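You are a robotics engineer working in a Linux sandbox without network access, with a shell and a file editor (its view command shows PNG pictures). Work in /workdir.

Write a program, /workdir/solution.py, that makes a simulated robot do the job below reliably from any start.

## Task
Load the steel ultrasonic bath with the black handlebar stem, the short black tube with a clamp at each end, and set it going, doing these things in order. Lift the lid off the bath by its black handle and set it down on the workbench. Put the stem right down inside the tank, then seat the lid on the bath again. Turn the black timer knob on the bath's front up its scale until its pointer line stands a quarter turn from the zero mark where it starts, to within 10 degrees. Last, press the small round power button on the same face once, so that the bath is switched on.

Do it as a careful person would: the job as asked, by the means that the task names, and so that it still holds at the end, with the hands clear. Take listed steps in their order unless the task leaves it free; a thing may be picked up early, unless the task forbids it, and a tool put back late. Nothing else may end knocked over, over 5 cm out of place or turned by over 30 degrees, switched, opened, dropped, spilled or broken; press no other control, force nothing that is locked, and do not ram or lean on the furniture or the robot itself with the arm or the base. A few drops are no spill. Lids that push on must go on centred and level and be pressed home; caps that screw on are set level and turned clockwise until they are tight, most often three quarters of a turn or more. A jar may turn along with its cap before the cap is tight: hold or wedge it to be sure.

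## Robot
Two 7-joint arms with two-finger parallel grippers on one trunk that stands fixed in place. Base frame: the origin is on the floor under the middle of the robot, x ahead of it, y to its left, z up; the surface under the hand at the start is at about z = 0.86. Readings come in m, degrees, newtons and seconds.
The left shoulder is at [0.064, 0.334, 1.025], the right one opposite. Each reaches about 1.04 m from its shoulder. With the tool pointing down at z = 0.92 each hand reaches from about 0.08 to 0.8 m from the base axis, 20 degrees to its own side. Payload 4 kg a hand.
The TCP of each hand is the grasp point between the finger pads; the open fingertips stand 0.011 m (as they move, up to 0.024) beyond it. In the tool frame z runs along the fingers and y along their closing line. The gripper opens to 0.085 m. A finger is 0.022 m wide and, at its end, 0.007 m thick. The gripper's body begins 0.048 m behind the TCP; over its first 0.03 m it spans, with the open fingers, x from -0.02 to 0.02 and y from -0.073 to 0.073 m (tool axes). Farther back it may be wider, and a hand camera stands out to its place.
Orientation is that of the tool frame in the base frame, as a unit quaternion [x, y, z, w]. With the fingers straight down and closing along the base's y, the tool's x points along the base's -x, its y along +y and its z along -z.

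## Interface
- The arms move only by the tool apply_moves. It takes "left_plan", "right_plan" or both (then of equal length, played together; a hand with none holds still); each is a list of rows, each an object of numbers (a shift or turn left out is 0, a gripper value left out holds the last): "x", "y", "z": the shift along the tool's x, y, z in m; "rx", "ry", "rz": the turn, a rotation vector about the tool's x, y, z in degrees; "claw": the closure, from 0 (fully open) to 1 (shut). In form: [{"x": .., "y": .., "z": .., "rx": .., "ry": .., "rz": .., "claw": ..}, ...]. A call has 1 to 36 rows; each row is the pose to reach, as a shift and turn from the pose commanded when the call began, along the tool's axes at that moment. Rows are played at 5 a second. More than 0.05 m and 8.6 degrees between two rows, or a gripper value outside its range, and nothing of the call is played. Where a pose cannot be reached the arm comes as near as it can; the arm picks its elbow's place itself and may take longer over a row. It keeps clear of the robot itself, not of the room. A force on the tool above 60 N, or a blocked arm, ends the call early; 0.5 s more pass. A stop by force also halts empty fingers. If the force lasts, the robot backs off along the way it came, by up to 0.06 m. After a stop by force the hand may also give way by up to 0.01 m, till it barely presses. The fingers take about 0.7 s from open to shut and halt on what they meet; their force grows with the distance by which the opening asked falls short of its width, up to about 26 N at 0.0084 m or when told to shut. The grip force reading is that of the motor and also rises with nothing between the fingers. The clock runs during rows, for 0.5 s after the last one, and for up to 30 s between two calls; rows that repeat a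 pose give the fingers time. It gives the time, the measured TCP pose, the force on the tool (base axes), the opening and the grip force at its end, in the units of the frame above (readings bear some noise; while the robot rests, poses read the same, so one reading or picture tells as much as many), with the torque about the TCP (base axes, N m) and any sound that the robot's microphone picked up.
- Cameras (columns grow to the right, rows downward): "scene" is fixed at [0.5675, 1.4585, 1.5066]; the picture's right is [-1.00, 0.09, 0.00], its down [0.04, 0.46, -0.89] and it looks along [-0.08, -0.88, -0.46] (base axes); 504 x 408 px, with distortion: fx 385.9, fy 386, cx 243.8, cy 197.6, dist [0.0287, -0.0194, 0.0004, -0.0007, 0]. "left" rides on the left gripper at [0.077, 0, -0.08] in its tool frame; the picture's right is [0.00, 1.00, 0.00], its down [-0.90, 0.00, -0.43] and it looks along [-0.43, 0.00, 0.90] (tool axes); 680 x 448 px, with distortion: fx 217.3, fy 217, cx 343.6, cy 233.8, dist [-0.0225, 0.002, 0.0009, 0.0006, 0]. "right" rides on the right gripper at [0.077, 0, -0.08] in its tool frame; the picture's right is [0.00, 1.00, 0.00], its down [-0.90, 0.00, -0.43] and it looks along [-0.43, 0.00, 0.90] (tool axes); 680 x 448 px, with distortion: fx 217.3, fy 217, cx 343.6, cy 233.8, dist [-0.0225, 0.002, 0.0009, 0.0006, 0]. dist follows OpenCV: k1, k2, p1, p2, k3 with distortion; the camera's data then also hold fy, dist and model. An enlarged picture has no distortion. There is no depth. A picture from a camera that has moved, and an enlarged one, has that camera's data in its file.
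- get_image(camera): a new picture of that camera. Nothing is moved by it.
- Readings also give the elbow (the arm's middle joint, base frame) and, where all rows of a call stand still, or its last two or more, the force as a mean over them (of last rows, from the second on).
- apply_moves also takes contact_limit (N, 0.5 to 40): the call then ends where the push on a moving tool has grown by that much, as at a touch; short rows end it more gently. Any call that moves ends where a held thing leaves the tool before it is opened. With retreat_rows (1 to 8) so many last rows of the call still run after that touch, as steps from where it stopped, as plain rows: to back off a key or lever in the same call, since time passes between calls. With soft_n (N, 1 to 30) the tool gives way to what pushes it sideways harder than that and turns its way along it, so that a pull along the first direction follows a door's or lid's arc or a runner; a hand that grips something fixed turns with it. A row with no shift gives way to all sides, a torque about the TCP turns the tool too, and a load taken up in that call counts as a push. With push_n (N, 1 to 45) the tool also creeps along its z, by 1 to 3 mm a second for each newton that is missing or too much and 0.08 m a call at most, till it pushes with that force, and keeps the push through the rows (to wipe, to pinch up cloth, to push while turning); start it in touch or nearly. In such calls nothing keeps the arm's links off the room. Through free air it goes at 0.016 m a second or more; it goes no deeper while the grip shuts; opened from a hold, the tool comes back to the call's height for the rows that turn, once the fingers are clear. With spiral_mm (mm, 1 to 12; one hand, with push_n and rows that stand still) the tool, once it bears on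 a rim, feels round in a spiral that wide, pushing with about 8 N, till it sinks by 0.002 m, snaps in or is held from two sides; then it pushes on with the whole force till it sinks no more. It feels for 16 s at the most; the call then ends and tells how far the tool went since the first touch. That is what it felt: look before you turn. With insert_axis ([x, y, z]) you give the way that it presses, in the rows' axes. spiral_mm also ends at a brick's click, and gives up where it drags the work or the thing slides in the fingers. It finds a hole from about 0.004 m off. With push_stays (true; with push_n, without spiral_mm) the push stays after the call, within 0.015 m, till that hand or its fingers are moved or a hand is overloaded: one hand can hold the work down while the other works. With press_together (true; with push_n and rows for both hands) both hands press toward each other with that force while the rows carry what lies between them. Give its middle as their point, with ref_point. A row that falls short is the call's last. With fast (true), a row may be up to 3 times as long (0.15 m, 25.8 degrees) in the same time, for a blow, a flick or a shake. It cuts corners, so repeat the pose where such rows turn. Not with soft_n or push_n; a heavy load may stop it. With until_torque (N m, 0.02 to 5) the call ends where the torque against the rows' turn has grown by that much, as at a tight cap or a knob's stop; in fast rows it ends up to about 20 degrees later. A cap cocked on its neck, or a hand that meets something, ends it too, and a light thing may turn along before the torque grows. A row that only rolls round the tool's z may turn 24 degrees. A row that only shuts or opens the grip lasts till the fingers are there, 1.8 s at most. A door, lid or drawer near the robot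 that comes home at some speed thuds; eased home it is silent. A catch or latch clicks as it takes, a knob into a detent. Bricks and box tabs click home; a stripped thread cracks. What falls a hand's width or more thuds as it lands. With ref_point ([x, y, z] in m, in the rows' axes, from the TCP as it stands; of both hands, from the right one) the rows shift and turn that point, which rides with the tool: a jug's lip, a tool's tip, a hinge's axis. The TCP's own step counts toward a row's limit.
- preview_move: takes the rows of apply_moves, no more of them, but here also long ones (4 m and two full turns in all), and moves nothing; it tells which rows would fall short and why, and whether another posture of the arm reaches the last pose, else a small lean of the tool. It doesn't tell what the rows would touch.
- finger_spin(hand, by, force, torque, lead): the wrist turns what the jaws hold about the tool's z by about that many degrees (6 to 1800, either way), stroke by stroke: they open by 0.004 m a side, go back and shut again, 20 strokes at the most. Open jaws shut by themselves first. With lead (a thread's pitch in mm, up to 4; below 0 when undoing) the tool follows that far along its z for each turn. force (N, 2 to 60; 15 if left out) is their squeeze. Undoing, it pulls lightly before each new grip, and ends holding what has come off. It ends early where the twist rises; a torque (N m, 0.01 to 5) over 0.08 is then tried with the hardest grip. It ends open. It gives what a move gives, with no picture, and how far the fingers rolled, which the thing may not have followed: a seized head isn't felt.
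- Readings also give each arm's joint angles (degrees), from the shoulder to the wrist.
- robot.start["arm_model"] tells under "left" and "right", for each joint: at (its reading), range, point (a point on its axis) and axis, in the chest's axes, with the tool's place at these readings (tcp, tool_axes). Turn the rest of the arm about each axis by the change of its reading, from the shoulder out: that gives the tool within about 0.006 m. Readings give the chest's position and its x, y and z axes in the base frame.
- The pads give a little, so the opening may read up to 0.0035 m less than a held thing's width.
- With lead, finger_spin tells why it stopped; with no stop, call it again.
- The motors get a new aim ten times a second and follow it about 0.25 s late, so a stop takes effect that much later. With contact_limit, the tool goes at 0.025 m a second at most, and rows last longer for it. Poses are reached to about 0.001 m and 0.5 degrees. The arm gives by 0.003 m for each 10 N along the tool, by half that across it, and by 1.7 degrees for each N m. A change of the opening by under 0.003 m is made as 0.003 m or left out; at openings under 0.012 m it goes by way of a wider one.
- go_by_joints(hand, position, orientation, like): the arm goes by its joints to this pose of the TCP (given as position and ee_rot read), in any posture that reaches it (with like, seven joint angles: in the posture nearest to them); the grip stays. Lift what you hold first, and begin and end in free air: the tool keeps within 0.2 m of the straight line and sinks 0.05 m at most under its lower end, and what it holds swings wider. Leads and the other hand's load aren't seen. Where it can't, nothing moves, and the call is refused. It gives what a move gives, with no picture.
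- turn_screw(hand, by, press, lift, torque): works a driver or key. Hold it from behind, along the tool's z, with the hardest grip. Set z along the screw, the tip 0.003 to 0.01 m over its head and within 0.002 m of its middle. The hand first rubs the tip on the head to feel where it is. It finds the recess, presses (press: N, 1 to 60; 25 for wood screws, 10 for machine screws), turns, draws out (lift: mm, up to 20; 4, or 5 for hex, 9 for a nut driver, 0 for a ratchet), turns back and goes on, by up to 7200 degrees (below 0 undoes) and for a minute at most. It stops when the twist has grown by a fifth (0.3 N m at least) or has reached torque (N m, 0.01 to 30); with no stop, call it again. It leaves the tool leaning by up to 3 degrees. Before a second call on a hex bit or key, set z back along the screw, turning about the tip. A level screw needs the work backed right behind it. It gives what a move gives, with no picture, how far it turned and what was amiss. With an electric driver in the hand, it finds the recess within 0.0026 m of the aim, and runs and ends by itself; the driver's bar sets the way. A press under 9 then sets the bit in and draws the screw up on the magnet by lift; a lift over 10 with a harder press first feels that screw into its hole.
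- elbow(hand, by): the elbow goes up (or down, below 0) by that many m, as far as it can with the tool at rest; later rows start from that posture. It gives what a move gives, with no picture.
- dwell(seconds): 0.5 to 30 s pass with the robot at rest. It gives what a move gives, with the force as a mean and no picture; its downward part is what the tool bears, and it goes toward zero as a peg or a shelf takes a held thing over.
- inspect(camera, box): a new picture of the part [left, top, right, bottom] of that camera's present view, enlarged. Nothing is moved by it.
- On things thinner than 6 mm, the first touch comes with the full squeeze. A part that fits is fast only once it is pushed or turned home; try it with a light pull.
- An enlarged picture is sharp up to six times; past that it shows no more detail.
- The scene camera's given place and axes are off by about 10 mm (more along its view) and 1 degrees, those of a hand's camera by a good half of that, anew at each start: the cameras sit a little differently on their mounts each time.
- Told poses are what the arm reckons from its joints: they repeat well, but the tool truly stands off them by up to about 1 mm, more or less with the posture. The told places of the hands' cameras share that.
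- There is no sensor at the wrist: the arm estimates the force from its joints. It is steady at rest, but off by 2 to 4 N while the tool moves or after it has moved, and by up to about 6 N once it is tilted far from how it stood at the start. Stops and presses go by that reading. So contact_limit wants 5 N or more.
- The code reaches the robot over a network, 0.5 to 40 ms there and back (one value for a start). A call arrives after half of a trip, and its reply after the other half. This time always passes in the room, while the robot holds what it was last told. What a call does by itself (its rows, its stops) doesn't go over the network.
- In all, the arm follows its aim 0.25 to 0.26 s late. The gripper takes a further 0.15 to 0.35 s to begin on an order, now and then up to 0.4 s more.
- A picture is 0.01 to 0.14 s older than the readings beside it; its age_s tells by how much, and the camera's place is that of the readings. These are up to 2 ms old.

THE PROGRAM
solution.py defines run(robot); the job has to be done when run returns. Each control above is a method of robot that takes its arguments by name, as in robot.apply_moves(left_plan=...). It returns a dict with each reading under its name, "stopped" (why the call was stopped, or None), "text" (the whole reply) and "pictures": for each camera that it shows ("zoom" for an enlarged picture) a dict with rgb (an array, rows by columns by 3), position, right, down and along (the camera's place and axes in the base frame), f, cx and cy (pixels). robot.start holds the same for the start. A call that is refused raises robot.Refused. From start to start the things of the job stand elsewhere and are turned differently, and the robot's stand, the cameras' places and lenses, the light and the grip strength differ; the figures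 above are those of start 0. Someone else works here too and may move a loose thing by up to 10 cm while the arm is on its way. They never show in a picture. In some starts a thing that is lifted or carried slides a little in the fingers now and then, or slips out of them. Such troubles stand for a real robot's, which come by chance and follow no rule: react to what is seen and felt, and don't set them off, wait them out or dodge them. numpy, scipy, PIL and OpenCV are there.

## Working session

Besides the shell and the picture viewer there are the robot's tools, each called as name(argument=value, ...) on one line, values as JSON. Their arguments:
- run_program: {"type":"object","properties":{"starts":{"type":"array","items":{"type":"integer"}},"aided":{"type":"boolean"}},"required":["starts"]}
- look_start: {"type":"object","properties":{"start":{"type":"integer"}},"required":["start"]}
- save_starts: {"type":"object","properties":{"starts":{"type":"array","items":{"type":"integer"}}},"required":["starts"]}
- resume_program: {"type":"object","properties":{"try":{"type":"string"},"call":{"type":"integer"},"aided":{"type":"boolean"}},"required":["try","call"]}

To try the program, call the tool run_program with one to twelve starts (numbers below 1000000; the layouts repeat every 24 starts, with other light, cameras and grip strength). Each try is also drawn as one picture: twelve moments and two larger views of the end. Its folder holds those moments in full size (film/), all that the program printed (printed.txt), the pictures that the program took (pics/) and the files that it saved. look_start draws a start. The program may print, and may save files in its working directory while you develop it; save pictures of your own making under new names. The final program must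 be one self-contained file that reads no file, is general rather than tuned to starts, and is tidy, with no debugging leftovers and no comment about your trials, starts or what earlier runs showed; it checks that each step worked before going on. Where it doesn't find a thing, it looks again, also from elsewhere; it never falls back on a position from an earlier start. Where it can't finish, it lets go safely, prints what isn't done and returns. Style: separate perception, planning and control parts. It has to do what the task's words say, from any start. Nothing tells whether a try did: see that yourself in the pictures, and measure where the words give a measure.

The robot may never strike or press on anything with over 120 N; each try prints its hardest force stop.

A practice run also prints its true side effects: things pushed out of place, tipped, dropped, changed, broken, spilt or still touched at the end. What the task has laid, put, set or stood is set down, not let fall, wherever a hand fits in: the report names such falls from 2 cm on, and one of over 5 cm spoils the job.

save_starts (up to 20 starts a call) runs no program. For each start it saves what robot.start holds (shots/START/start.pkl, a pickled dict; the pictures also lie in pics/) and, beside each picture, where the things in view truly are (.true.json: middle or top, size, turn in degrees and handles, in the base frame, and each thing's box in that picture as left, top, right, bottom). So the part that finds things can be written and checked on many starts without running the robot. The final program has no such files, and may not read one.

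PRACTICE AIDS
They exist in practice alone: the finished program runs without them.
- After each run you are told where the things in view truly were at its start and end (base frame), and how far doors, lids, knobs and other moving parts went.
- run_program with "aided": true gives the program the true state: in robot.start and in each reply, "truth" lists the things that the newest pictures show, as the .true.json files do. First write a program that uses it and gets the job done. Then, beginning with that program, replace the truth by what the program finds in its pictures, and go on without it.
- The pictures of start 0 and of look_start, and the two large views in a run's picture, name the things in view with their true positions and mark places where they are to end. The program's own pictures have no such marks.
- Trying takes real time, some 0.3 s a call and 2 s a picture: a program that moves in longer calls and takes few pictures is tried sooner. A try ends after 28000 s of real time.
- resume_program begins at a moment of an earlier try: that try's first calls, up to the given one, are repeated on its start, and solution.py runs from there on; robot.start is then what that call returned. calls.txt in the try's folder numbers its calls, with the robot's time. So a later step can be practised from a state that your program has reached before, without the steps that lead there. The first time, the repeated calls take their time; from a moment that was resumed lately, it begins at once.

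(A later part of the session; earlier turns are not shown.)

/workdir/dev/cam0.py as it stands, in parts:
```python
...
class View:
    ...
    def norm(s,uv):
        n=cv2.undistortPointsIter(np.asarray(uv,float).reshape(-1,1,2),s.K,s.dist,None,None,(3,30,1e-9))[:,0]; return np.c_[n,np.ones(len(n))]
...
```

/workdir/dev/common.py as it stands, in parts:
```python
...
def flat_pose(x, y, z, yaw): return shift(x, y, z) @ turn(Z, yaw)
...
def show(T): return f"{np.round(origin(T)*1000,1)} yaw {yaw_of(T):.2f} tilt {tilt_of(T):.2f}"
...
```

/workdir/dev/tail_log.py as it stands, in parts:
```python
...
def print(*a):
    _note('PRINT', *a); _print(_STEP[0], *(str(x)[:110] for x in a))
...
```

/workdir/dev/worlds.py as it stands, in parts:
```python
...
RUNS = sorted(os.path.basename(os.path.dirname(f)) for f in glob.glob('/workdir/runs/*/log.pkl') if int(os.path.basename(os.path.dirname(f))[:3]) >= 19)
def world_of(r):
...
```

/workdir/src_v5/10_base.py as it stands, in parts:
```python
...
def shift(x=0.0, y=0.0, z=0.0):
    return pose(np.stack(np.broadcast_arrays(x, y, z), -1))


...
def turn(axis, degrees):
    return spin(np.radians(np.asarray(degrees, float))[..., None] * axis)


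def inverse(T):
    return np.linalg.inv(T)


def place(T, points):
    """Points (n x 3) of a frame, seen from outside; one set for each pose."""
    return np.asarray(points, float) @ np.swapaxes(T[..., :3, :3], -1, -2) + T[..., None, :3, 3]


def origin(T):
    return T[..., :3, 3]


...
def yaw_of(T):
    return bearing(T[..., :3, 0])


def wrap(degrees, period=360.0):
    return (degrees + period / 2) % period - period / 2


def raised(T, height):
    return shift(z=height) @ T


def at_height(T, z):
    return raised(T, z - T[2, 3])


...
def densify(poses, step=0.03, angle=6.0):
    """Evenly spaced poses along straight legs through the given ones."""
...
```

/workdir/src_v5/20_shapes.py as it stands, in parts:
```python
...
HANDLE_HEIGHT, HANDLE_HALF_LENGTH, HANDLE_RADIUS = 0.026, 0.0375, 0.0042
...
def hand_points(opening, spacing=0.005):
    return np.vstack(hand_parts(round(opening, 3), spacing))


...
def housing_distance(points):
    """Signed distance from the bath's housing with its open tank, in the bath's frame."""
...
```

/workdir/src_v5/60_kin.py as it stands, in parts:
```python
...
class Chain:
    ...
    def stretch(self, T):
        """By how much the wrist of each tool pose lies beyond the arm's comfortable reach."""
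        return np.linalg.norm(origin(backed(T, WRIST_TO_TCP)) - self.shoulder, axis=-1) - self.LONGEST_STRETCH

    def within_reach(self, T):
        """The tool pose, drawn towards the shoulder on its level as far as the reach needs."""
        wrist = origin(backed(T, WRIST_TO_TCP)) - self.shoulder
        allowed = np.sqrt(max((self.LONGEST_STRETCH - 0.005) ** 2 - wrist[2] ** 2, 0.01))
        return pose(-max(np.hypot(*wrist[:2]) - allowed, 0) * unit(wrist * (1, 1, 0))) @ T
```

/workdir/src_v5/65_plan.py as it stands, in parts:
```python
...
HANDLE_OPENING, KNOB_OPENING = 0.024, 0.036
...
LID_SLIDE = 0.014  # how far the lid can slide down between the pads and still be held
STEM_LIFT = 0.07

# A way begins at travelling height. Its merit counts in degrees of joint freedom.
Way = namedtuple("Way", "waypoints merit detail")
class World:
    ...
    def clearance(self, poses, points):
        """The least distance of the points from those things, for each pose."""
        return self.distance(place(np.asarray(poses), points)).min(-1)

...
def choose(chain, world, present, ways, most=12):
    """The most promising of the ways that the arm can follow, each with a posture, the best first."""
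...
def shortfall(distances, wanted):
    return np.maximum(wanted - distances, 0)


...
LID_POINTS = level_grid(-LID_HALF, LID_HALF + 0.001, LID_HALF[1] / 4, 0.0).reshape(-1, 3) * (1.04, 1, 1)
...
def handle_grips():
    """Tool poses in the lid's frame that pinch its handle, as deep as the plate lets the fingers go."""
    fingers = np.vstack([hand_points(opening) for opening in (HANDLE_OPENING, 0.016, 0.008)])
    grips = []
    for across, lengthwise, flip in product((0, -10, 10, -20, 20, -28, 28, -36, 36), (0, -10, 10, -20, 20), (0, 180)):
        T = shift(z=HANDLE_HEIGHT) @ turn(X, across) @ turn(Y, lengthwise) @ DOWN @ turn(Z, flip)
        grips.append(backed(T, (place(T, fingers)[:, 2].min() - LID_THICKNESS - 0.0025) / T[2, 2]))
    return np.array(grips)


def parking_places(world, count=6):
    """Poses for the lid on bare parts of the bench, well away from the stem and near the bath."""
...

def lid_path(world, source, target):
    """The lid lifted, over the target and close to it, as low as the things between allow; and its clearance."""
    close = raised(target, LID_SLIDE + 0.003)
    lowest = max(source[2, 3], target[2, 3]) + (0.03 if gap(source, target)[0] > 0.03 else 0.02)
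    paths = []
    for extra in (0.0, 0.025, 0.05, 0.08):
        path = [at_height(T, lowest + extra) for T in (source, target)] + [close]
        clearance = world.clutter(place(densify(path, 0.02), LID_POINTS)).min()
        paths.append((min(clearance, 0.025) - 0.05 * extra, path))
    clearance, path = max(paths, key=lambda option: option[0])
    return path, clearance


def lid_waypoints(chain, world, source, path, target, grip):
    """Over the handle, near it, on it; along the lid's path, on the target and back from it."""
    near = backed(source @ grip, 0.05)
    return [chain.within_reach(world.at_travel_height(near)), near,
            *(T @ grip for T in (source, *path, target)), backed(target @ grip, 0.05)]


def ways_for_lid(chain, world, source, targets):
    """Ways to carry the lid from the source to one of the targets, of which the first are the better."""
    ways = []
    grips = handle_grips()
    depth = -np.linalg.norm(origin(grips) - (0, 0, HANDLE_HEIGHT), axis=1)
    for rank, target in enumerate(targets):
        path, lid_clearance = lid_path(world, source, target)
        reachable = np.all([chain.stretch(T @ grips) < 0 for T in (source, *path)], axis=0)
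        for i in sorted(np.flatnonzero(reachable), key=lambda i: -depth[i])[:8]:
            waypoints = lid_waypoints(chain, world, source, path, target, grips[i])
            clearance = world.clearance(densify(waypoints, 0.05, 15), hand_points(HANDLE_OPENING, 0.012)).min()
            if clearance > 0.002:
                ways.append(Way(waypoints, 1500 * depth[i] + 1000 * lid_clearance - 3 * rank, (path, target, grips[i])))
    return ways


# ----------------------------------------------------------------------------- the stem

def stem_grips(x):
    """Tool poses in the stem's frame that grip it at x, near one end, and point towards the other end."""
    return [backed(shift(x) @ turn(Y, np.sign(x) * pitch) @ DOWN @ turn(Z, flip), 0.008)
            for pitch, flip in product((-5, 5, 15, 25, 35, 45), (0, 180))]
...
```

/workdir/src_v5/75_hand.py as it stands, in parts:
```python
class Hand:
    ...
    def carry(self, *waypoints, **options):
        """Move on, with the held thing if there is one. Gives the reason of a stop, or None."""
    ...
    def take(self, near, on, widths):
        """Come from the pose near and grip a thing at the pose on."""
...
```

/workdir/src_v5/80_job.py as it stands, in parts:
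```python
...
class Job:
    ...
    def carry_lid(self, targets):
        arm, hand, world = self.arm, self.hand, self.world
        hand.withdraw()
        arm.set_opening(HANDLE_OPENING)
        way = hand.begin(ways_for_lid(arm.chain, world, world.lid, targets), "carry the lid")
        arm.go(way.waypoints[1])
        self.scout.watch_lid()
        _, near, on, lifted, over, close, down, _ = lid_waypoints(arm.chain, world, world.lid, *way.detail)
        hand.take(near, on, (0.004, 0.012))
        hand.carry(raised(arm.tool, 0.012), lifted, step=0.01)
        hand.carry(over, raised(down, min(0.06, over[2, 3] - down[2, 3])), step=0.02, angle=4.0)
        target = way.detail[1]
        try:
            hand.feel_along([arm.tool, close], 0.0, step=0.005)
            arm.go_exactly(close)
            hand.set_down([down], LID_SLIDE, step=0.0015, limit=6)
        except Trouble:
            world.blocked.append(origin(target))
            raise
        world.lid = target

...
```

```bash
cd /workdir && cat src/*.py dev/tail_log.py > solution.py && cat dev/worlds.py
```

```text
from common import *
import os
RUNS = sorted(os.path.basename(os.path.dirname(f)) for f in glob.glob('/workdir/runs/*/log.pkl') if int(os.path.basename(os.path.dirname(f))[:3]) >= 19)
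def world_of(r):
    f = f'/workdir/cache/{r}.pkl'
    if not os.path.exists(f):
        d = load(f'/workdir/runs/{r}/log.pkl'); side = d['log'][-1]['side']
        m = Mount(); m.error = d['log'][-1]['error']
        S = [e for e in d['log'] if e['step'] == 'survey' and e['side'] == side][-8:]
        for e in S: e['picture']['rgb'] = cv2.imdecode(e['picture']['rgb'], 1)
        views = [View(e['picture'], m, e['tool'], e['opening']) for e in S]
        room = Room(d['bench'], (0.12, d['bath'][1, 3] - 0.45), (1.0, d['bath'][1, 3] + 0.7))
        for v in views: room.add(v)
        stem = search_stem(views, Surface(d['bath'], 0.0), room.low, room.high)
        os.makedirs('/workdir/cache', exist_ok=True)
        pickle.dump(dict(room={k: v for k, v in vars(room).items() if k not in ('cells', 'top')}, stem=(stem.pose, stem.score, STEM_SHAPES.index(stem.shape) if stem.shape else 0), bath=d['bath'], lid=d['lid'], start=d['start'], side=side, joints=d['log'][-1]['joints']), open(f, 'wb'))
    c = load(f); R = c['room']; room = Room(R['bench'], R['low'], R['high']); vars(room).update(R)
    w = World(room, c["bath"], [])
    if c['stem'][1] > 0.55: w.note_stem(Found(c['stem'][0], c['stem'][1], STEM_SHAPES[c['stem'][2]]))
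    st = c['start']; chain = Chain(st['arm_model'][c['side']], pose(st['chest position'], np.transpose(st['chest axes'])))
    return w, chain, c
def height_map(w, half=0.35, sc=8):
    room = w.room; filled = room.doubts >= 2
    labels, _ = ndimage.label(filled, np.ones((3, 3, 3)))
    standing = np.isin(labels, np.unique(labels[:, :, :3])) & filled
    h = np.where(standing.any(2), standing.shape[2] - np.argmax(standing[:, :, ::-1], 2), 0)
    im = cv2.applyColorMap((h * 7.5).astype(np.uint8), cv2.COLORMAP_JET)[:, :, ::-1].copy(); im[h == 0] = 235
    im = cv2.resize(im, None, fx=sc, fy=sc, interpolation=cv2.INTER_NEAREST)
    def px(P): return ((np.asarray(P)[..., :2] - room.low) / room.CELL * sc + sc / 2)[..., ::-1].astype(np.int32)
    cv2.polylines(im, [px(place(w.bath, rectangle(BATH_HALF, 0)))], True, (0, 0, 0), 2)
    for p in (KNOB, BUTTON): cv2.circle(im, tuple(int(k) for k in px(place(w.bath, [p]))[0]), 5, (255, 0, 255), -1)
    if w.stem: 
        for p in px(place(w.stem.pose, w.stem.shape.points)): cv2.circle(im, tuple(int(k) for k in p), 1, (0, 0, 0), -1)
    return im, px
if __name__ == '__main__':
    for r in RUNS: world_of(r); print(r, end=' ', flush=True)
```

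run_program(starts=[59,57])

```text
start 59: the program ran to its end; ended at 404 s after 192 calls; force stops 0; side effects: none; picture: runs/038_start59/film.png
truly, at the start (base frame, m): bath lid middle [0.733, -0.238, 1.056], turned -136.0 degrees; plywood workbench top [0.65, 0.45, 0.86], turned -90.0 degrees; handlebar stem middle [0.388, -0.048, 0.881], turned -3.0 degrees; ultrasonic bath middle [0.733, -0.238, 0.95], turned -136.0 degrees; ultrasonic bath timer knob middle [0.642, -0.192, 0.892], turned to 0.0 degrees (shut 0.0, open 270.0); ultrasonic bath power button middle [0.603, -0.239, 0.886], slid to -0.0 (shut 0.0, open 0.002); run-out zero button middle [0.52, -0.588, 0.96], slid to -0.0 (shut 0.0, open 0.003); feeler arm middle [0.551, -0.48, 1.025], turned to 105.0 degrees (shut -3.0, open 105.0); run-out handwheel middle [0.367, -0.484, 0.895], turned to 60.0 degrees (shut 0.0, open 360.0); thickness gauge plunger middle [0.4, -0.22, 1.01], slid to -0.0 (shut 0.0, open 0.03); nail brush middle [0.3, 0.35, 0.877], turned 0.0 degrees
truly, at the end (base frame, m): bath lid middle [0.732, -0.241, 1.056], turned -136.0 degrees; plywood workbench top [0.65, 0.45, 0.86], turned -90.0 degrees; handlebar stem middle [0.703, -0.255, 0.941], turned 45.0 degrees; ultrasonic bath middle [0.733, -0.238, 0.95], turned -136.0 degrees; ultrasonic bath timer knob middle [0.642, -0.192, 0.892], turned to 89.9 degrees (shut 0.0, open 270.0); ultrasonic bath power button middle [0.603, -0.239, 0.886], slid to -0.0 (shut 0.0, open 0.002); thickness gauge plunger middle [0.4, -0.22, 1.01], slid to -0.0 (shut 0.0, open 0.03); shock pump handle middle [1.0, -0.08, 1.102], slid to 0.0 (shut 0.0, open 0.09); glazed brake pad middle [0.4, 0.52, 0.862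], turned -90.0 degrees; worn out brake pad middle [0.4, 0.45, 0.862], turned -90.0 degrees; nail brush middle [0.3, 0.35, 0.877], turned 0.0 degrees; feeler arm middle [0.551, -0.48, 1.025], turned to 105.0 degrees (shut -3.0, open 105.0); spray bottle trigger middle [0.98, 0.109, 1.085], turned to -0.0 degrees (shut 0.0, open 20.0)
truly, parts that move: ultrasonic bath timer knob turns from 0 (shut) to 270 (open) degrees: 0 at the start, 0 to 89.9 on the way, 89.9 at the end; ultrasonic bath power button slides from 0 (shut) to 2 (open) mm: -0 at the start, -0 to -0 on the way, -0 at the end; run-out zero button slides from 0 (shut) to 3 (open) mm: -0 at the start, -0 to -0 on the way, -0 at the end; feeler arm turns from -3 (shut) to 105 (open) degrees: 105 at the start, 105 to 105 on the way, 105 at the end; run-out handwheel turns from 0 (shut) to 360 (open) degrees: 60 at the start, 60 to 60 on the way, 60 at the end; thickness gauge plunger slides from 0 (shut) to 30 (open) mm: -0 at the start, -0 to -0 on the way, -0 at the end; thickness gauge power button slides from 0 (shut) to 3 (open) mm: -0 at the start, -0 to -0 on the way, -0 at the end; shock pump handle slides from 0 (shut) to 90 (open) mm: 0 at the start, 0 to 0 on the way, 0 at the end
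load_stem Trouble: the held thing has slipped out.
bath_is_on The job is done.

start 57: the program ran to its end; ended at 481 s after 206 calls; force stops 0; side effects: none; picture: runs/038_start57/film.png
truly, at the start (base frame, m): bath lid middle [0.838, -0.402, 1.056], turned -83.0 degrees; plywood workbench top [0.65, 0.35, 0.86], turned -90.0 degrees; handlebar stem middle [0.394, -0.205, 0.881], turned -155.0 degrees; ultrasonic bath middle [0.838, -0.402, 0.95], turned -83.0 degrees; ultrasonic bath timer knob middle [0.746, -0.447, 0.892], turned to 0.0 degrees (shut 0.0, open 270.0); ultrasonic bath power button middle [0.76, -0.507, 0.886], slid to -0.0 (shut 0.0, open 0.002); thickness gauge plunger middle [0.4, -0.32, 1.01], slid to -0.0 (shut 0.0, open 0.03); thickness gauge power button middle [0.38, -0.342, 0.955], slid to -0.0 (shut 0.0, open 0.003); feeler arm middle [0.551, -0.58, 1.025], turned to 105.0 degrees (shut -3.0, open 105.0); run-out handwheel middle [0.367, -0.584, 0.895], turned to 60.0 degrees (shut 0.0, open 360.0); nail brush middle [0.3, 0.25, 0.877], turned 0.0 degrees
truly, at the end (base frame, m): bath lid middle [0.837, -0.403, 1.056], turned -82.0 degrees; plywood workbench top [0.65, 0.35, 0.86], turned -90.0 degrees; ultrasonic bath middle [0.838, -0.402, 0.95], turned -83.0 degrees; ultrasonic bath timer knob middle [0.746, -0.447, 0.892], turned to 90.1 degrees (shut 0.0, open 270.0); ultrasonic bath power button middle [0.76, -0.507, 0.886], slid to -0.0 (shut 0.0, open 0.002); feeler arm middle [0.551, -0.58, 1.025], turned to 105.0 degrees (shut -3.0, open 105.0); thickness gauge plunger middle [0.4, -0.32, 1.01], slid to -0.0 (shut 0.0, open 0.03); thickness gauge power button middle [0.38, -0.342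, 0.955], slid to -0.0 (shut 0.0, open 0.003); glazed brake pad middle [0.4, 0.42, 0.862], turned -90.0 degrees; shock pump handle middle [1.0, -0.18, 1.102], slid to 0.0 (shut 0.0, open 0.09); run-out zero button middle [0.52, -0.688, 0.96], slid to -0.0 (shut 0.0, open 0.003); worn out brake pad middle [0.4, 0.35, 0.862], turned -90.0 degrees; sponge middle [0.5, 0.65, 0.876]; wire brush middle [1.053, -0.519, 1.334], turned 0.0 degrees; nail brush middle [0.3, 0.25, 0.877], turned 0.0 degrees; greasy sprocket middle [0.68, -0.67, 0.861], turned -90.0 degrees
truly, parts that move: ultrasonic bath timer knob turns from 0 (shut) to 270 (open) degrees: 0 at the start, 0 to 90.1 on the way, 90.1 at the end; ultrasonic bath power button slides from 0 (shut) to 2 (open) mm: -0 at the start, -0 to -0 on the way, -0 at the end; thickness gauge plunger slides from 0 (shut) to 30 (open) mm: -0 at the start, -0 to -0 on the way, -0 at the end; thickness gauge power button slides from 0 (shut) to 3 (open) mm: -0 at the start, -0 to -0 on the way, -0 at the end; feeler arm turns from -3 (shut) to 105 (open) degrees: 105 at the start, 105 to 105 on the way, 105 at the end; run-out handwheel turns from 0 (shut) to 360 (open) degrees: 60 at the start, 60 to 60 on the way, 60 at the end; run-out zero button slides from 0 (shut) to 3 (open) mm: -0 at the start, -0 to -0 on the way, -0 at the end; spray bottle trigger turns from 0 (shut) to 20 (open) degrees: -0 at the start, -0 to -0 on the way, -0 at the end
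load_stem Trouble: the arm has no way to carry the stem.
bath_is_on The job is done.
```

```bash
cd /workdir/dev && cat > why59.py <<'E'
from worlds import *
np.set_printoptions(precision=3,suppress=True,linewidth=200)
w,chain,c=world_of('038_start59')
print('bath',show(w.bath),'shoulder',chain.shoulder)
for T in parking_places(w): print('  park',show(T))
src=flat_pose(0.661,0.031,w.bench,-165)
seat=w.seat
path,cl=lid_path(w,src,seat); print([show(T) for T in path],cl)
g=handle_grips()
S=np.array([chain.stretch(T@g) for T in (src,*path)])
best=np.argsort(S.max(0))[:6]
print(S[:,best].T)
ways=ways_for_lid(chain,w,src,[seat]); print(len(ways), len(choose(chain,w,c['joints'],ways)))
E
python why59.py; cd ..; grep -h -B12 "lid is no longer" runs/0*/notes.txt | grep "search_lid 0.[6-9]\|fit_edges" | head; for f in $(grep -l "lid is no longer" runs/0*/notes.txt); do echo $f; grep "search_lid [01].[5-90]" $f | grep -v "0.00" | cut -c1-70; done | head -60
```

```text
bath [ 733.9 -238.6  860. ] yaw -135.54 tilt 0.00 shoulder [ 0.06  -0.33   1.025]
  park [660.   31.4 860. ] yaw -165.54 tilt 0.00
  park [624.   67.4 860. ] yaw -150.54 tilt 0.00
  park [588.   13.4 860. ] yaw -75.54 tilt 0.00
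  park [696.   -4.6 860. ] yaw -135.54 tilt 0.00
  park [732.   31.4 860. ] yaw -135.54 tilt 0.00
  park [732.   85.4 860. ] yaw 149.46 tilt 0.00
['[ 661.   31. 1120.] yaw -165.00 tilt 0.00', '[ 733.9 -238.6 1120. ] yaw -135.54 tilt 0.00', '[ 733.9 -238.6 1057. ] yaw -135.54 tilt 0.00'] 0.0225
[[-0.105  0.006  0.005 -0.029]
 [-0.105  0.006  0.005 -0.029]
 [-0.089  0.02  -0.024 -0.06 ]
 [-0.089  0.02  -0.024 -0.06 ]
 [-0.07   0.031 -0.056 -0.093]
 [-0.07   0.031 -0.056 -0.093]]
0 0
    search_lid 0.91 [531.4 593.3 859.9] y-18.3 t0.0  
    fit_edges 0.67 [516.6 597.  859.9] y-18.3 t0.0  moved [-15.2  -1.2   0. ] y0.0 t0.0
    fit_edges 0.00 [516.6 597.  859.9] y-18.3 t0.0  moved [-0. -0.  0.] y0.0 t0.0
    fit_edges 0.99 [ 866.1 -254.9  860.2] y-109.8 t0.0  moved [0.4 0.3 0. ] y-0.0 t0.0
    search_lid 0.96 [695.6 -55.4 860.2] y-108.4 t0.0  
    fit_edges 0.00 [695.6 -55.4 860.2] y-108.4 t0.0  moved [0. 0. 0.] y-0.0 t0.0
    fit_edges 0.80 [484.2  -2.3 859.9] y-91.4 t0.0  moved [ 2.8 -0.2  0. ] y0.0 t0.0
    fit_edges 0.81 [484.2   0.1 859.9] y-91.4 t0.0  moved [-2.4 -0.   0. ] y0.0 t0.0
    fit_edges 0.84 [484.2  -2.2 859.9] y-91.4 t0.0  moved [2.3 0.  0. ] y0.0 t0.0
    fit_edges 0.83 [484.1   0.3 859.9] y-91.4 t0.0  moved [-2.4 -0.1  0. ] y0.0 t0.0
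runs/016_start6/notes.txt
    search_lid 0.05 [544.5 279.9 859.9] y-91.7 t0.0  
    search_lid 0.74 [ 739.5  292.9 1039.9] y-79.5 t0.0  
    search_lid 0.87 [531.5 593.5 859.9] y-18.3 t0.0  
    search_lid 0.91 [531.4 593.3 859.9] y-18.3 t0.0  
    search_lid 0.94 [443.3 630.9 859.9] y-20.0 t0.0  
    search_lid 0.04 [544.  279.2 859.9] y-89.9 t0.0  
    search_lid 0.79 [ 741.4  293.9 1039.9] y-78.4 t0.0  
runs/019_start25/notes.txt
    search_lid 0.87 [ 866.2 -253.5 1040.2] y-110.4 t0.0  
    search_lid 0.96 [695.5 -54.9 860.2] y-108.3 t0.0  
    search_lid 0.96 [695.6 -55.4 860.2] y-108.4 t0.0  
    search_lid 0.82 [614.3 -78.1 860.2] y-109.0 t0.0  
    search_lid 0.90 [ 866.8 -255.7 1040.2] y-109.3 t0.0  
runs/032_start67/notes.txt
    search_lid 0.52 [ 666.  -296.  1039.9] y-91.8 t0.0  
    search_lid 0.60 [ 666.4 -295.3 1039.9] y-92.1 t0.0  
    search_lid 0.78 [483.9   4.2 859.9] y-91.8 t0.0  
    search_lid 0.79 [484.4   0.5 859.9] y-91.4 t0.0  
    search_lid 0.01 [ 607.1 -177.  1039.9] y-87.2 t0.0  
    search_lid 0.82 [484.5   1.7 859.9] y-91.1 t0.0  
    search_lid 0.01 [ 601.  -208.5 1039.9] y-68.0 t0.0  
    search_lid 0.81 [486.7   3.  859.9] y-90.8 t0.0  
    search_lid 0.01 [ 596.6 -167.5 1039.9] y-93.5 t0.0  
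    search_lid 0.68 [487.5  -3.9 859.9] y-90.7 t0.0  
    search_lid 0.01 [ 587.4 -177.4 1039.9] y-62.7 t0.0  
    search_lid 0.09 [ 492.2 -232.   859.9] y-88.7 t0.0  
    search_lid 0.50 [ 667.8 -294.5 1039.9] y-90.9 t0.0  
    search_lid 0.05 [ 653.5 -534.2  859.9] y179.1 t0.0  
    search_lid 0.63 [ 668.1 -283.3 1039.9] y-92.1 t0.0  
    search_lid 0.53 [ 666.9 -292.4 1039.9] y-91.8 t0.0  
    search_lid 0.64 [ 667.6 -293.2 1039.9] y-92.2 t0.0  
runs/033_start91/notes.txt
    search_lid 0.87 [ 665.8 -296.4 1040.2] y-92.1 t0.0  
    search_lid 0.91 [515.   -6.6 860.2] y-15.6 t0.0  
    search_lid 0.92 [514.4  -7.3 860.2] y-16.0 t0.0  
    search_lid 0.07 [ 628.9 -242.8 1040.2] y-64.0 t0.0  
    search_lid 0.78 [562.4  38.1 860.2] y-16.6 t0.0  
    search_lid 0.05 [ 661.6 -218.4 1040.2] y-152.9 t0.0  
    search_lid 0.80 [ 664.9 -296.1 1040.2] y-91.6 t0.0  
```

```bash
cd /workdir/dev && cat > lid_moved.py <<'E'
from worlds import *
import sys,re
np.set_printoptions(precision=3,suppress=True,linewidth=200)
by={}
for r in RUNS:
    if int(r[:3])>=27: by[int(r.split('start')[1])%24]=r
part=int(sys.argv[1]); rng=np.random.default_rng(part); tot=bad=0; t0=time.time()
for lay in sorted(by)[part::2]:
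    w,chain,c=world_of(by[lay]); seat=w.seat
    t1=time.time(); opts=choose(chain,w,c['joints'],ways_for_lid(chain,w,seat,parking_places(w))); t1=time.time()-t1
    if not opts: print(lay,'no parking'); continue
    park=opts[0][0].detail[1]; res=''
    for k in range(12):
        a=k*np.pi/6; T=shift(0.1*np.cos(a),0.1*np.sin(a))@park@turn(Z,rng.uniform(-20,20))
        P=place(T,LID_POINTS)
        if housing_distance(place(inverse(w.bath),P)).min()<0.008 or w.clutter(P+0.02*Z).min()<0.0 : res+='.'; continue
        s=seat@turn(Z,180*round(wrap(yaw_of(T)-yaw_of(seat))/180))
        ways=ways_for_lid(chain,w,T,[s]); ok=len(choose(chain,w,c['joints'],ways,2))>0
        res+='o' if ok else 'P' if ways else 'X'; tot+=1; bad+=not ok
    print(lay,by[lay],show(park)[:36],f'reach {np.linalg.norm((origin(park)-chain.shoulder)[:2]):.2f}',res,f'{t1:.1f}s grip',show(opts[0][0].detail[2]),flush=True)
print('no way',bad,'of',tot,round(time.time()-t0),'s')
E
(python lid_moved.py 0 > /tmp/a.txt & python lid_moved.py 1 > /tmp/b.txt; wait); cat /tmp/a.txt /tmp/b.txt | cut -c1-170
python - <<'E'
from common import *
g=handle_grips(); d=np.linalg.norm(origin(g)-(0,0,HANDLE_HEIGHT),axis=1)
print(np.round(1000*d.reshape(9,5,2)[[0,1,3,5,7]][:,[0,1,3]].reshape(5,-1),1))
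E
```

```text
0 033_start48 [606.  -80.1 860. ] yaw -123.02 tilt reach 0.60 .oooooo..... 2.4s grip [ 3.3 -1.6 34.9] yaw -176.38 tilt 157.73
2 033_start50 [570.  -51.2 860.2] yaw -94.01 tilt  reach 0.58 ....ooo..... 2.5s grip [ 1.9 -3.8 36.3] yaw -176.55 tilt 157.73
4 033_start52 [ 426.  -102.8  860.2] yaw -63.72 ti reach 0.43 X.ooo..oo..o 2.2s grip [ 1.5 -1.4 34.2] yaw -178.25 tilt 165.89
6 036_start78 [408.  653.6 860.1] yaw -19.53 tilt  reach 0.48 o....ooooooo 2.1s grip [-0.  -3.2 34.9] yaw 0.00 tilt 160.00
8 033_start56 [588.  -65.1 860.3] yaw -148.38 tilt reach 0.59 .o...ooo.o.. 2.3s grip [ 3.3 -1.6 34.9] yaw -176.38 tilt 157.73
11 038_start59 [588.   13.4 860. ] yaw -75.54 tilt  reach 0.63 .oo..ooo.... 2.3s grip [ 3.3 -1.6 34.9] yaw -176.38 tilt 157.73
14 036_start86 [ 606.  -227.5  860.1] yaw -143.41 t reach 0.56 .oooooooo... 2.9s grip [ 1.5 -1.4 34.2] yaw -178.25 tilt 165.89
16 027_start16 [660.  -79.3 860. ] yaw -121.61 tilt reach 0.65 ..o.ooo.o... 2.3s grip [-0.  -3.2 34.9] yaw 180.00 tilt 160.00
18 027_start42 [552.  -97.2 859.9] yaw -89.23 tilt  reach 0.54 ....ooo..... 1.3s grip [-0.  -5.3 36. ] yaw 0.00 tilt 152.00
20 027_start20 [ 588.  -132.2  860.1] yaw -83.68 ti reach 0.56 ...ooo...... 2.1s grip [-0.  -5.3 36. ] yaw 0.00 tilt 152.00
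22 027_start22 [ 624.  -168.7  859.8] yaw -94.51 ti reach 0.59 ...ooo...o.. 2.1s grip [-0.  -5.3 36. ] yaw 180.00 tilt 152.00
no way 1 of 57 148 s
1 036_start73 [696.  -56.7 860.2] yaw -109.86 tilt reach 0.69 ..ooooooo... 1.9s grip [ 2.6 -8.5 37.7] yaw -174.08 tilt 142.82
3 033_start51 [516.   83.8 859.9] yaw -32.87 tilt  reach 0.62 .o.ooooXoo.. 2.8s grip [ 4.3 -4.  37. ] yaw 7.10 tilt 152.01
5 033_start53 [498.  -46.6 860.2] yaw -89.96 tilt  reach 0.52 .....oo..... 2.8s grip [-0.  -3.2 34.9] yaw 0.00 tilt 160.00
7 033_start55 [642.  -76.9 860. ] yaw -137.45 tilt reach 0.63 .oooooo..... 2.3s grip [ 2.3  0.  32.3] yaw 180.00 tilt 160.00
9 038_start57 [678.  -95.2 859.9] yaw -83.18 tilt  reach 0.66 oo....oo.... 3.1s grip [-0.  -7.6 36.5] yaw 0.00 tilt 144.00
13 032_start37 [ 660.  -135.7  860.4] yaw -105.06 t reach 0.63 .oo.ooo..... 2.4s grip [-0.  -7.6 36.5] yaw 0.00 tilt 144.00
15 036_start63 [ 606.  -102.6  860. ] yaw -122.44 t reach 0.59 ..ooooo..... 2.5s grip [-0.  -3.2 34.9] yaw 180.00 tilt 160.00
17 027_start17 [606.  -52.1 860. ] yaw -133.13 tilt reach 0.61 .ooooo...... 1.7s grip [-0.  -3.2 34.9] yaw 0.00 tilt 160.00
19 036_start115 [534.  -26.7 860.1] yaw -167.30 tilt reach 0.56 ooooooo..... 1.9s grip [-0.  -1.2 32.7] yaw 180.00 tilt 170.00
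21 027_start21 [606.  -23.1 860. ] yaw -144.37 tilt reach 0.63 ..oo.ooo.... 2.6s grip [ 4.3 -4.  37. ] yaw -172.90 tilt 152.01
23 036_start71 [ 624.  -129.3  860.4] yaw -115.48 t reach 0.60 ..oooo...... 1.2s grip [-0.  -5.3 36. ] yaw 180.00 tilt 152.00
no way 1 of 58 190 s
[[ 4.   4.   5.6  5.6  6.7  6.7]
 [ 6.8  6.8  8.4  8.4  9.7  9.7]
 [ 9.4  9.4 11.1 11.1 12.5 12.5]
 [11.3 11.3 13.  13.  14.5 14.5]
 [13.  13.  14.7 14.7 16.3 16.3]]
```

```bash
cd /workdir && python - <<'E'
p='src/65_plan.py'
s=open(p).read()
a=s.index('def lid_path(world, source, target):'); b=s.index('def lid_waypoints(')
s=s[:a]+'''def lid_clearance(world, path):
    """How far the lid keeps from the bath and the other things along a path, up to what is ample."""
    points = place(densify(path, 0.02), LID_POINTS)
    return min(world.clutter(points).min(), housing_distance(place(inverse(world.bath), points)).min(), 0.025)


def lid_path(chain, world, source, target, grip):
    """The lid's way up from the source and down to close over the target; None if there is none.

    It runs as low as the things between allow, and nearer to the shoulder where the arm would not reach.
    """
    ways = []
    for extra in (0.0, 0.025, 0.05, 0.08):
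        top = max(source[2, 3], target[2, 3]) + LID_LIFT + extra
        straight = [at_height(T, min(T[2, 3] + rise, top))
                    for T, rise in ((source, 0.06), (source, np.inf), (target, np.inf), (target, 0.06))]
        path = [chain.within_reach(T @ grip) @ inverse(grip) for T in straight] + [raised(target, LID_SLIDE + 0.003)]
        up, across, down = (lid_clearance(world, leg) for leg in (path[:2], path[1:3], path[2:]))
        if min(up, down) > 0.008 or lid_clearance(world, path[:-1]) > lid_clearance(world, straight) - 0.001:
            ways.append(Way(path, 1000 * (across + min(up, down)) - 50 * extra, None))
            if across > 0.02:
                break
    return max(ways, key=lambda way: way.merit, default=None)


'''+s[b:]
a=s.index('def ways_for_lid('); b=s.index('# ----------------------------------------------------------------------------- the stem')
s=s[:a]+'''def ways_for_lid(chain, world, source, targets):
    """Ways to carry the lid from the source to one of the targets, of which the first are the better."""
    ways, grips = [], handle_grips()
    off_handle = np.linalg.norm(origin(grips) - (0, 0, HANDLE_HEIGHT), axis=1)
    for rank, target in enumerate(targets):
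        ends = np.array([source, raised(target, LID_SLIDE + 0.003)])
        lifted = np.array([at_height(T, max(source[2, 3], target[2, 3]) + LID_LIFT) for T in ends])
        in_reach = np.flatnonzero(chain.stretch(ends[:, None] @ grips).max(0) < 0)
        merits = -1500 * off_handle - 400 * shortfall(-chain.stretch(lifted[:, None] @ grips).max(0), 0.01) - 3 * rank
        for i in sorted(in_reach, key=lambda i: -merits[i])[:8]:
            path = lid_path(chain, world, source, target, grips[i])
            if path is None:
                continue
            detail = path.waypoints, target, grips[i]
            waypoints = lid_waypoints(chain, world, source, *detail)
            if world.clearance(densify(waypoints, 0.05, 15), hand_points(HANDLE_OPENING, 0.012)).min() > 0.002:
                ways.append(Way(waypoints, merits[i] + path.merit, detail))
    return ways


'''+s[b:]
s=s.replace("STEM_LIFT = 0.07\n","LID_LIFT, STEM_LIFT = 0.03, 0.07\n")
old='''    for across, lengthwise, flip in product((0, -10, 10, -20, 20, -28, 28, -36, 36), (0, -10, 10, -20, 20), (0, 180)):
'''
new='''    for across, lengthwise, flip in product((0, -10, 10, -20, 20, -28, 28, -36, 36), range(-30, 31, 10), (0, 180)):
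'''
assert old in s; s=s.replace(old,new)
open(p,'w').write(s)
p='src/80_job.py'
s=open(p).read()
old=s[s.index("        _, near, on, lifted, over, close, down, _ ="):s.index("        target = way.detail[1]")]
new='''        _, near, on, *across, close, down, _ = lid_waypoints(arm.chain, world, world.lid, *way.detail)
        hand.take(near, on, (0.004, 0.012))
        hand.carry(raised(arm.tool, 0.012), *across[:2], step=0.01)
        hand.carry(*across[2:], step=0.02, angle=4.0)
'''
s=s.replace(old,new)
open(p,'w').write(s)
E
cd dev; python - <<'E'
from worlds import *
g=handle_grips(); d=np.linalg.norm(origin(g)-(0,0,HANDLE_HEIGHT),axis=1)
print(np.round(1000*d.reshape(9,7,2)[[0,1,3,5,7]].reshape(5,-1),1))
w,chain,c=world_of('038_start59')
src=flat_pose(0.661,0.031,w.bench,-165)
ways=ways_for_lid(chain,w,src,[w.seat]); o=choose(chain,w,c['joints'],ways); print(len(ways),len(o))
for T in o[0][0].detail[0]: print(show(T))
print(show(o[0][0].detail[2]))
E
(python lid_moved.py 0 > /tmp/a.txt & python lid_moved.py 1 > /tmp/b.txt; wait); cat /tmp/a.txt /tmp/b.txt | cut -c1-170
```

```text
[[ 7.1  7.1  6.7  6.7  5.6  5.6  4.   4.   5.6  5.6  6.7  6.7  7.1  7.1]
 [10.4 10.4  9.7  9.7  8.4  8.4  6.8  6.8  8.4  8.4  9.7  9.7 10.4 10.4]
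 [13.5 13.5 12.5 12.5 11.1 11.1  9.4  9.4 11.1 11.1 12.5 12.5 13.5 13.5]
 [15.7 15.7 14.5 14.5 13.  13.  11.3 11.3 13.  13.  14.5 14.5 15.7 15.7]
 [17.6 17.6 16.3 16.3 14.7 14.7 13.  13.  14.7 14.7 16.3 16.3 17.6 17.6]]
8 12
[661.  31. 920.] yaw -165.00 tilt 0.00
[ 650.    23.6 1120. ] yaw -165.00 tilt 0.00
[ 721.5 -238.9 1120. ] yaw -135.54 tilt 0.00
[ 733.9 -238.6 1100. ] yaw -135.54 tilt 0.00
[ 733.9 -238.6 1057. ] yaw -135.54 tilt 0.00
[ 2.3  0.  32.3] yaw 180.00 tilt 160.00
0 033_start48 [606.  -80.1 860. ] yaw -123.02 tilt reach 0.60 .oooooo..... 3.4s grip [ 3.6  0.  32.2] yaw 180.00 tilt 150.00
2 033_start50 [570.  -51.2 860.2] yaw -94.01 tilt  reach 0.58 ....ooo..... 2.6s grip [-0.  -5.3 36. ] yaw 180.00 tilt 152.00
4 033_start52 [ 426.  -102.8  860.2] yaw -63.72 ti reach 0.43 X.ooo..oo..o 4.5s grip [ 3.6  0.  32.2] yaw 180.00 tilt 150.00
6 036_start78 [408.  653.6 860.1] yaw -19.53 tilt  reach 0.48 o....ooooooo 2.5s grip [-0.  -3.2 34.9] yaw 0.00 tilt 160.00
8 033_start56 [642.  -65.1 860.3] yaw -133.38 tilt reach 0.64 ......ooo... 2.2s grip [ 3.6  0.  32.2] yaw 180.00 tilt 150.00
11 038_start59 [660.   31.4 860. ] yaw -165.54 tilt reach 0.70 oo..oooo.... 4.1s grip [ 2.3  0.  32.3] yaw 180.00 tilt 160.00
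14 036_start86 [ 606.  -227.5  860.1] yaw -143.41 t reach 0.56 .oooooooo... 2.5s grip [ 3.6  0.  32.2] yaw 180.00 tilt 150.00
16 027_start16 [660.  -79.3 860. ] yaw -121.61 tilt reach 0.65 ..o.ooo.o... 3.0s grip [ 3.3 -1.6 34.9] yaw -176.38 tilt 157.73
18 027_start42 [552.  -97.2 859.9] yaw -89.23 tilt  reach 0.54 ....ooo..... 1.9s grip [-0.  -3.2 34.9] yaw 0.00 tilt 160.00
20 027_start20 [ 588.  -132.2  860.1] yaw -83.68 ti reach 0.56 ...ooo...... 2.3s grip [-0.  -5.3 36. ] yaw 0.00 tilt 152.00
22 027_start22 [ 624.  -168.7  859.8] yaw -94.51 ti reach 0.59 ...ooo...o.. 2.6s grip [-0.  -5.3 36. ] yaw 180.00 tilt 152.00
no way 1 of 56 70 s
1 036_start73 [696.  -56.7 860.2] yaw -109.86 tilt reach 0.69 ..ooooooo... 2.8s grip [ 2.6 -8.5 37.7] yaw -174.08 tilt 142.82
3 033_start51 [516.   83.8 859.9] yaw -32.87 tilt  reach 0.62 .o.ooooooo.. 2.6s grip [-0.  -5.3 36. ] yaw 0.00 tilt 152.00
5 033_start53 [498.  -46.6 860.2] yaw -89.96 tilt  reach 0.52 .....oo..... 3.5s grip [-0.  -3.2 34.9] yaw 0.00 tilt 160.00
7 033_start55 [642.  -76.9 860. ] yaw -137.45 tilt reach 0.63 .oooooo..... 2.3s grip [ 3.6  0.  32.2] yaw 180.00 tilt 150.00
9 038_start57 [678.  -95.2 859.9] yaw -83.18 tilt  reach 0.66 oo....oo.... 3.8s grip [-0.  -7.6 36.5] yaw 0.00 tilt 144.00
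13 032_start37 [ 660.  -135.7  860.4] yaw -105.06 t reach 0.63 .oo.ooo..... 3.4s grip [-0.  -7.6 36.5] yaw 0.00 tilt 144.00
15 036_start63 [ 606.  -102.6  860. ] yaw -122.44 t reach 0.59 ..ooooo..... 2.1s grip [-0.  -3.2 34.9] yaw 180.00 tilt 160.00
17 027_start17 [642.  -16.1 860. ] yaw -163.13 tilt reach 0.66 .ooooooo.... 2.4s grip [ 4.3 -4.  37. ] yaw -172.90 tilt 152.01
19 036_start115 [534.  -26.7 860.1] yaw -167.30 tilt reach 0.56 ooooooo..... 2.6s grip [-0.  -1.2 32.7] yaw 180.00 tilt 170.00
21 027_start21 [570.   12.9 860. ] yaw 155.63 tilt  reach 0.61 ....Xoooo... 2.5s grip [ 5.2 -1.6 34.9] yaw -174.27 tilt 148.53
23 036_start71 [ 624.  -129.3  860.4] yaw -115.48 t reach 0.60 ..oooo...... 1.9s grip [-0.  -5.3 36. ] yaw 180.00 tilt 152.00
no way 1 of 60 76 s
```

```bash
cd /workdir/dev && cat > whyx.py <<'E'
from worlds import *
np.set_printoptions(precision=3,suppress=True,linewidth=200)
for r,(x,y,yaw) in (('033_start52',(0.526,-0.1028,-63.7)),('027_start21',(0.520,0.0995,155.6))):
    w,chain,c=world_of(r); g=handle_grips()
    for d in (-20,0,20):
        T=flat_pose(x,y,w.bench,yaw+d); seat=w.seat
        s=seat@turn(Z,180*round(wrap(yaw_of(T)-yaw_of(seat))/180))
        for s2 in (s,s@turn(Z,180)):
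            ends=np.array([T,raised(s2,0.017)]); n=(chain.stretch(ends[:,None]@g).max(0)<0).sum()
            ways=ways_for_lid(chain,w,T,[s2])
            print(r,d,'turn',round(wrap(yaw_of(s2)-yaw_of(T))),'in reach',n,'ways',len(ways),len(choose(chain,w,c['joints'],ways,2)))
        print('    to parking',len(choose(chain,w,c['joints'],ways_for_lid(chain,w,T,parking_places(w)),2)), 'housing',housing_distance(place(inverse(w.bath),place(T,LID_POINTS))).min().round(3))
E
python whyx.py; grep -n -B6 -A25 "no way" ../runs/038_start57/notes.txt | grep -v "by survey_again" | cut -c1-210
```

```text
033_start52 -20 turn -40 in reach 52 ways 0 0
033_start52 -20 turn 140 in reach 46 ways 0 0
    to parking 2 housing 0.05
033_start52 0 turn -60 in reach 52 ways 0 0
033_start52 0 turn 120 in reach 52 ways 0 0
    to parking 2 housing 0.044
033_start52 20 turn -80 in reach 52 ways 0 0
033_start52 20 turn 100 in reach 46 ways 0 0
    to parking 0 housing 0.06
027_start21 -20 turn -85 in reach 18 ways 8 2
027_start21 -20 turn 95 in reach 2 ways 0 0
    to parking 3 housing 0.159
027_start21 0 turn 75 in reach 6 ways 2 2
027_start21 0 turn -105 in reach 18 ways 8 2
    to parking 2 housing 0.149
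027_start21 20 turn 55 in reach 12 ways 6 2
027_start21 20 turn -125 in reach 16 ways 8 2
    to parking 2 housing 0.142
51-  picture 17 t=170.7 by views
52-    search_stem 0.73 [ 391.1 -205.1  880.9] y-155.8 t0.0 0.031 
53-    search_stem 0.00 [0. 0. 0.] y0.0 t0.0  
54-    search_stem 0.00 [0. 0. 0.] y0.0 t0.0  
55-  -> False
56-STEP load_stem 170.7 calls 62
57:PRINT Trouble: the arm has no way to carry the stem.
67-    search_bath 0.82 [ 834.1 -402.7  859.9] y-83.0 t0.0  
68-    fit_edges 0.90 [ 835.1 -402.   859.9] y-82.7 t0.0  moved [-0.5  1.1  0. ] y0.3 t0.0
69-STEP stem_is_in 220.8 calls 81
70-    way to look: 228 ways, merit -11.3, end [ 407.3 -141.1 1128.8] y-119.3 t180.0 [  26.   12.   -4.   66.    1.  101. -149.] 
71-  picture 27 t=231.7 by views
72-    search_stem 0.76 [ 391.7 -205.2  880.9] y-155.8 t0.0 0.031 
73-    search_stem 0.00 [0. 0. 0.] y0.0 t0.0  
74-    search_stem 0.00 [0. 0. 0.] y0.0 t0.0  
75-  -> False
76-STEP load_stem 231.7 calls 85
77-    way to carry the stem: 13 ways, merit -62.8, end [ 847.2 -337.5 1004.1] y58.0 t147.8 [ 19.  16.  -4.  61.   1. 108.   2.] grip [-38.7   0.    8. ] y180.0 t175.0 0.056 low [-41.1   4.6 114.8] y-38.5 t37.1
78-  picture 28 t=262.1 by watch
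79-    fit_stem 0.82 [ 391.  -205.6  880.9] y-155.2 t0.0 0.031 moved [0.8 0.1 0. ] y0.6 t0.0
80-  picture 29 t=263.7 by watch
81-    fit_stem 0.80 [ 391.4 -205.3  880.9] y-155.0 t0.0 0.031 moved [-0.5 -0.1  0. ] y0.2 t0.0
82-    felt: left [-0.2 -0.3  0.5] [-0.7 -0.1  0.4]
```

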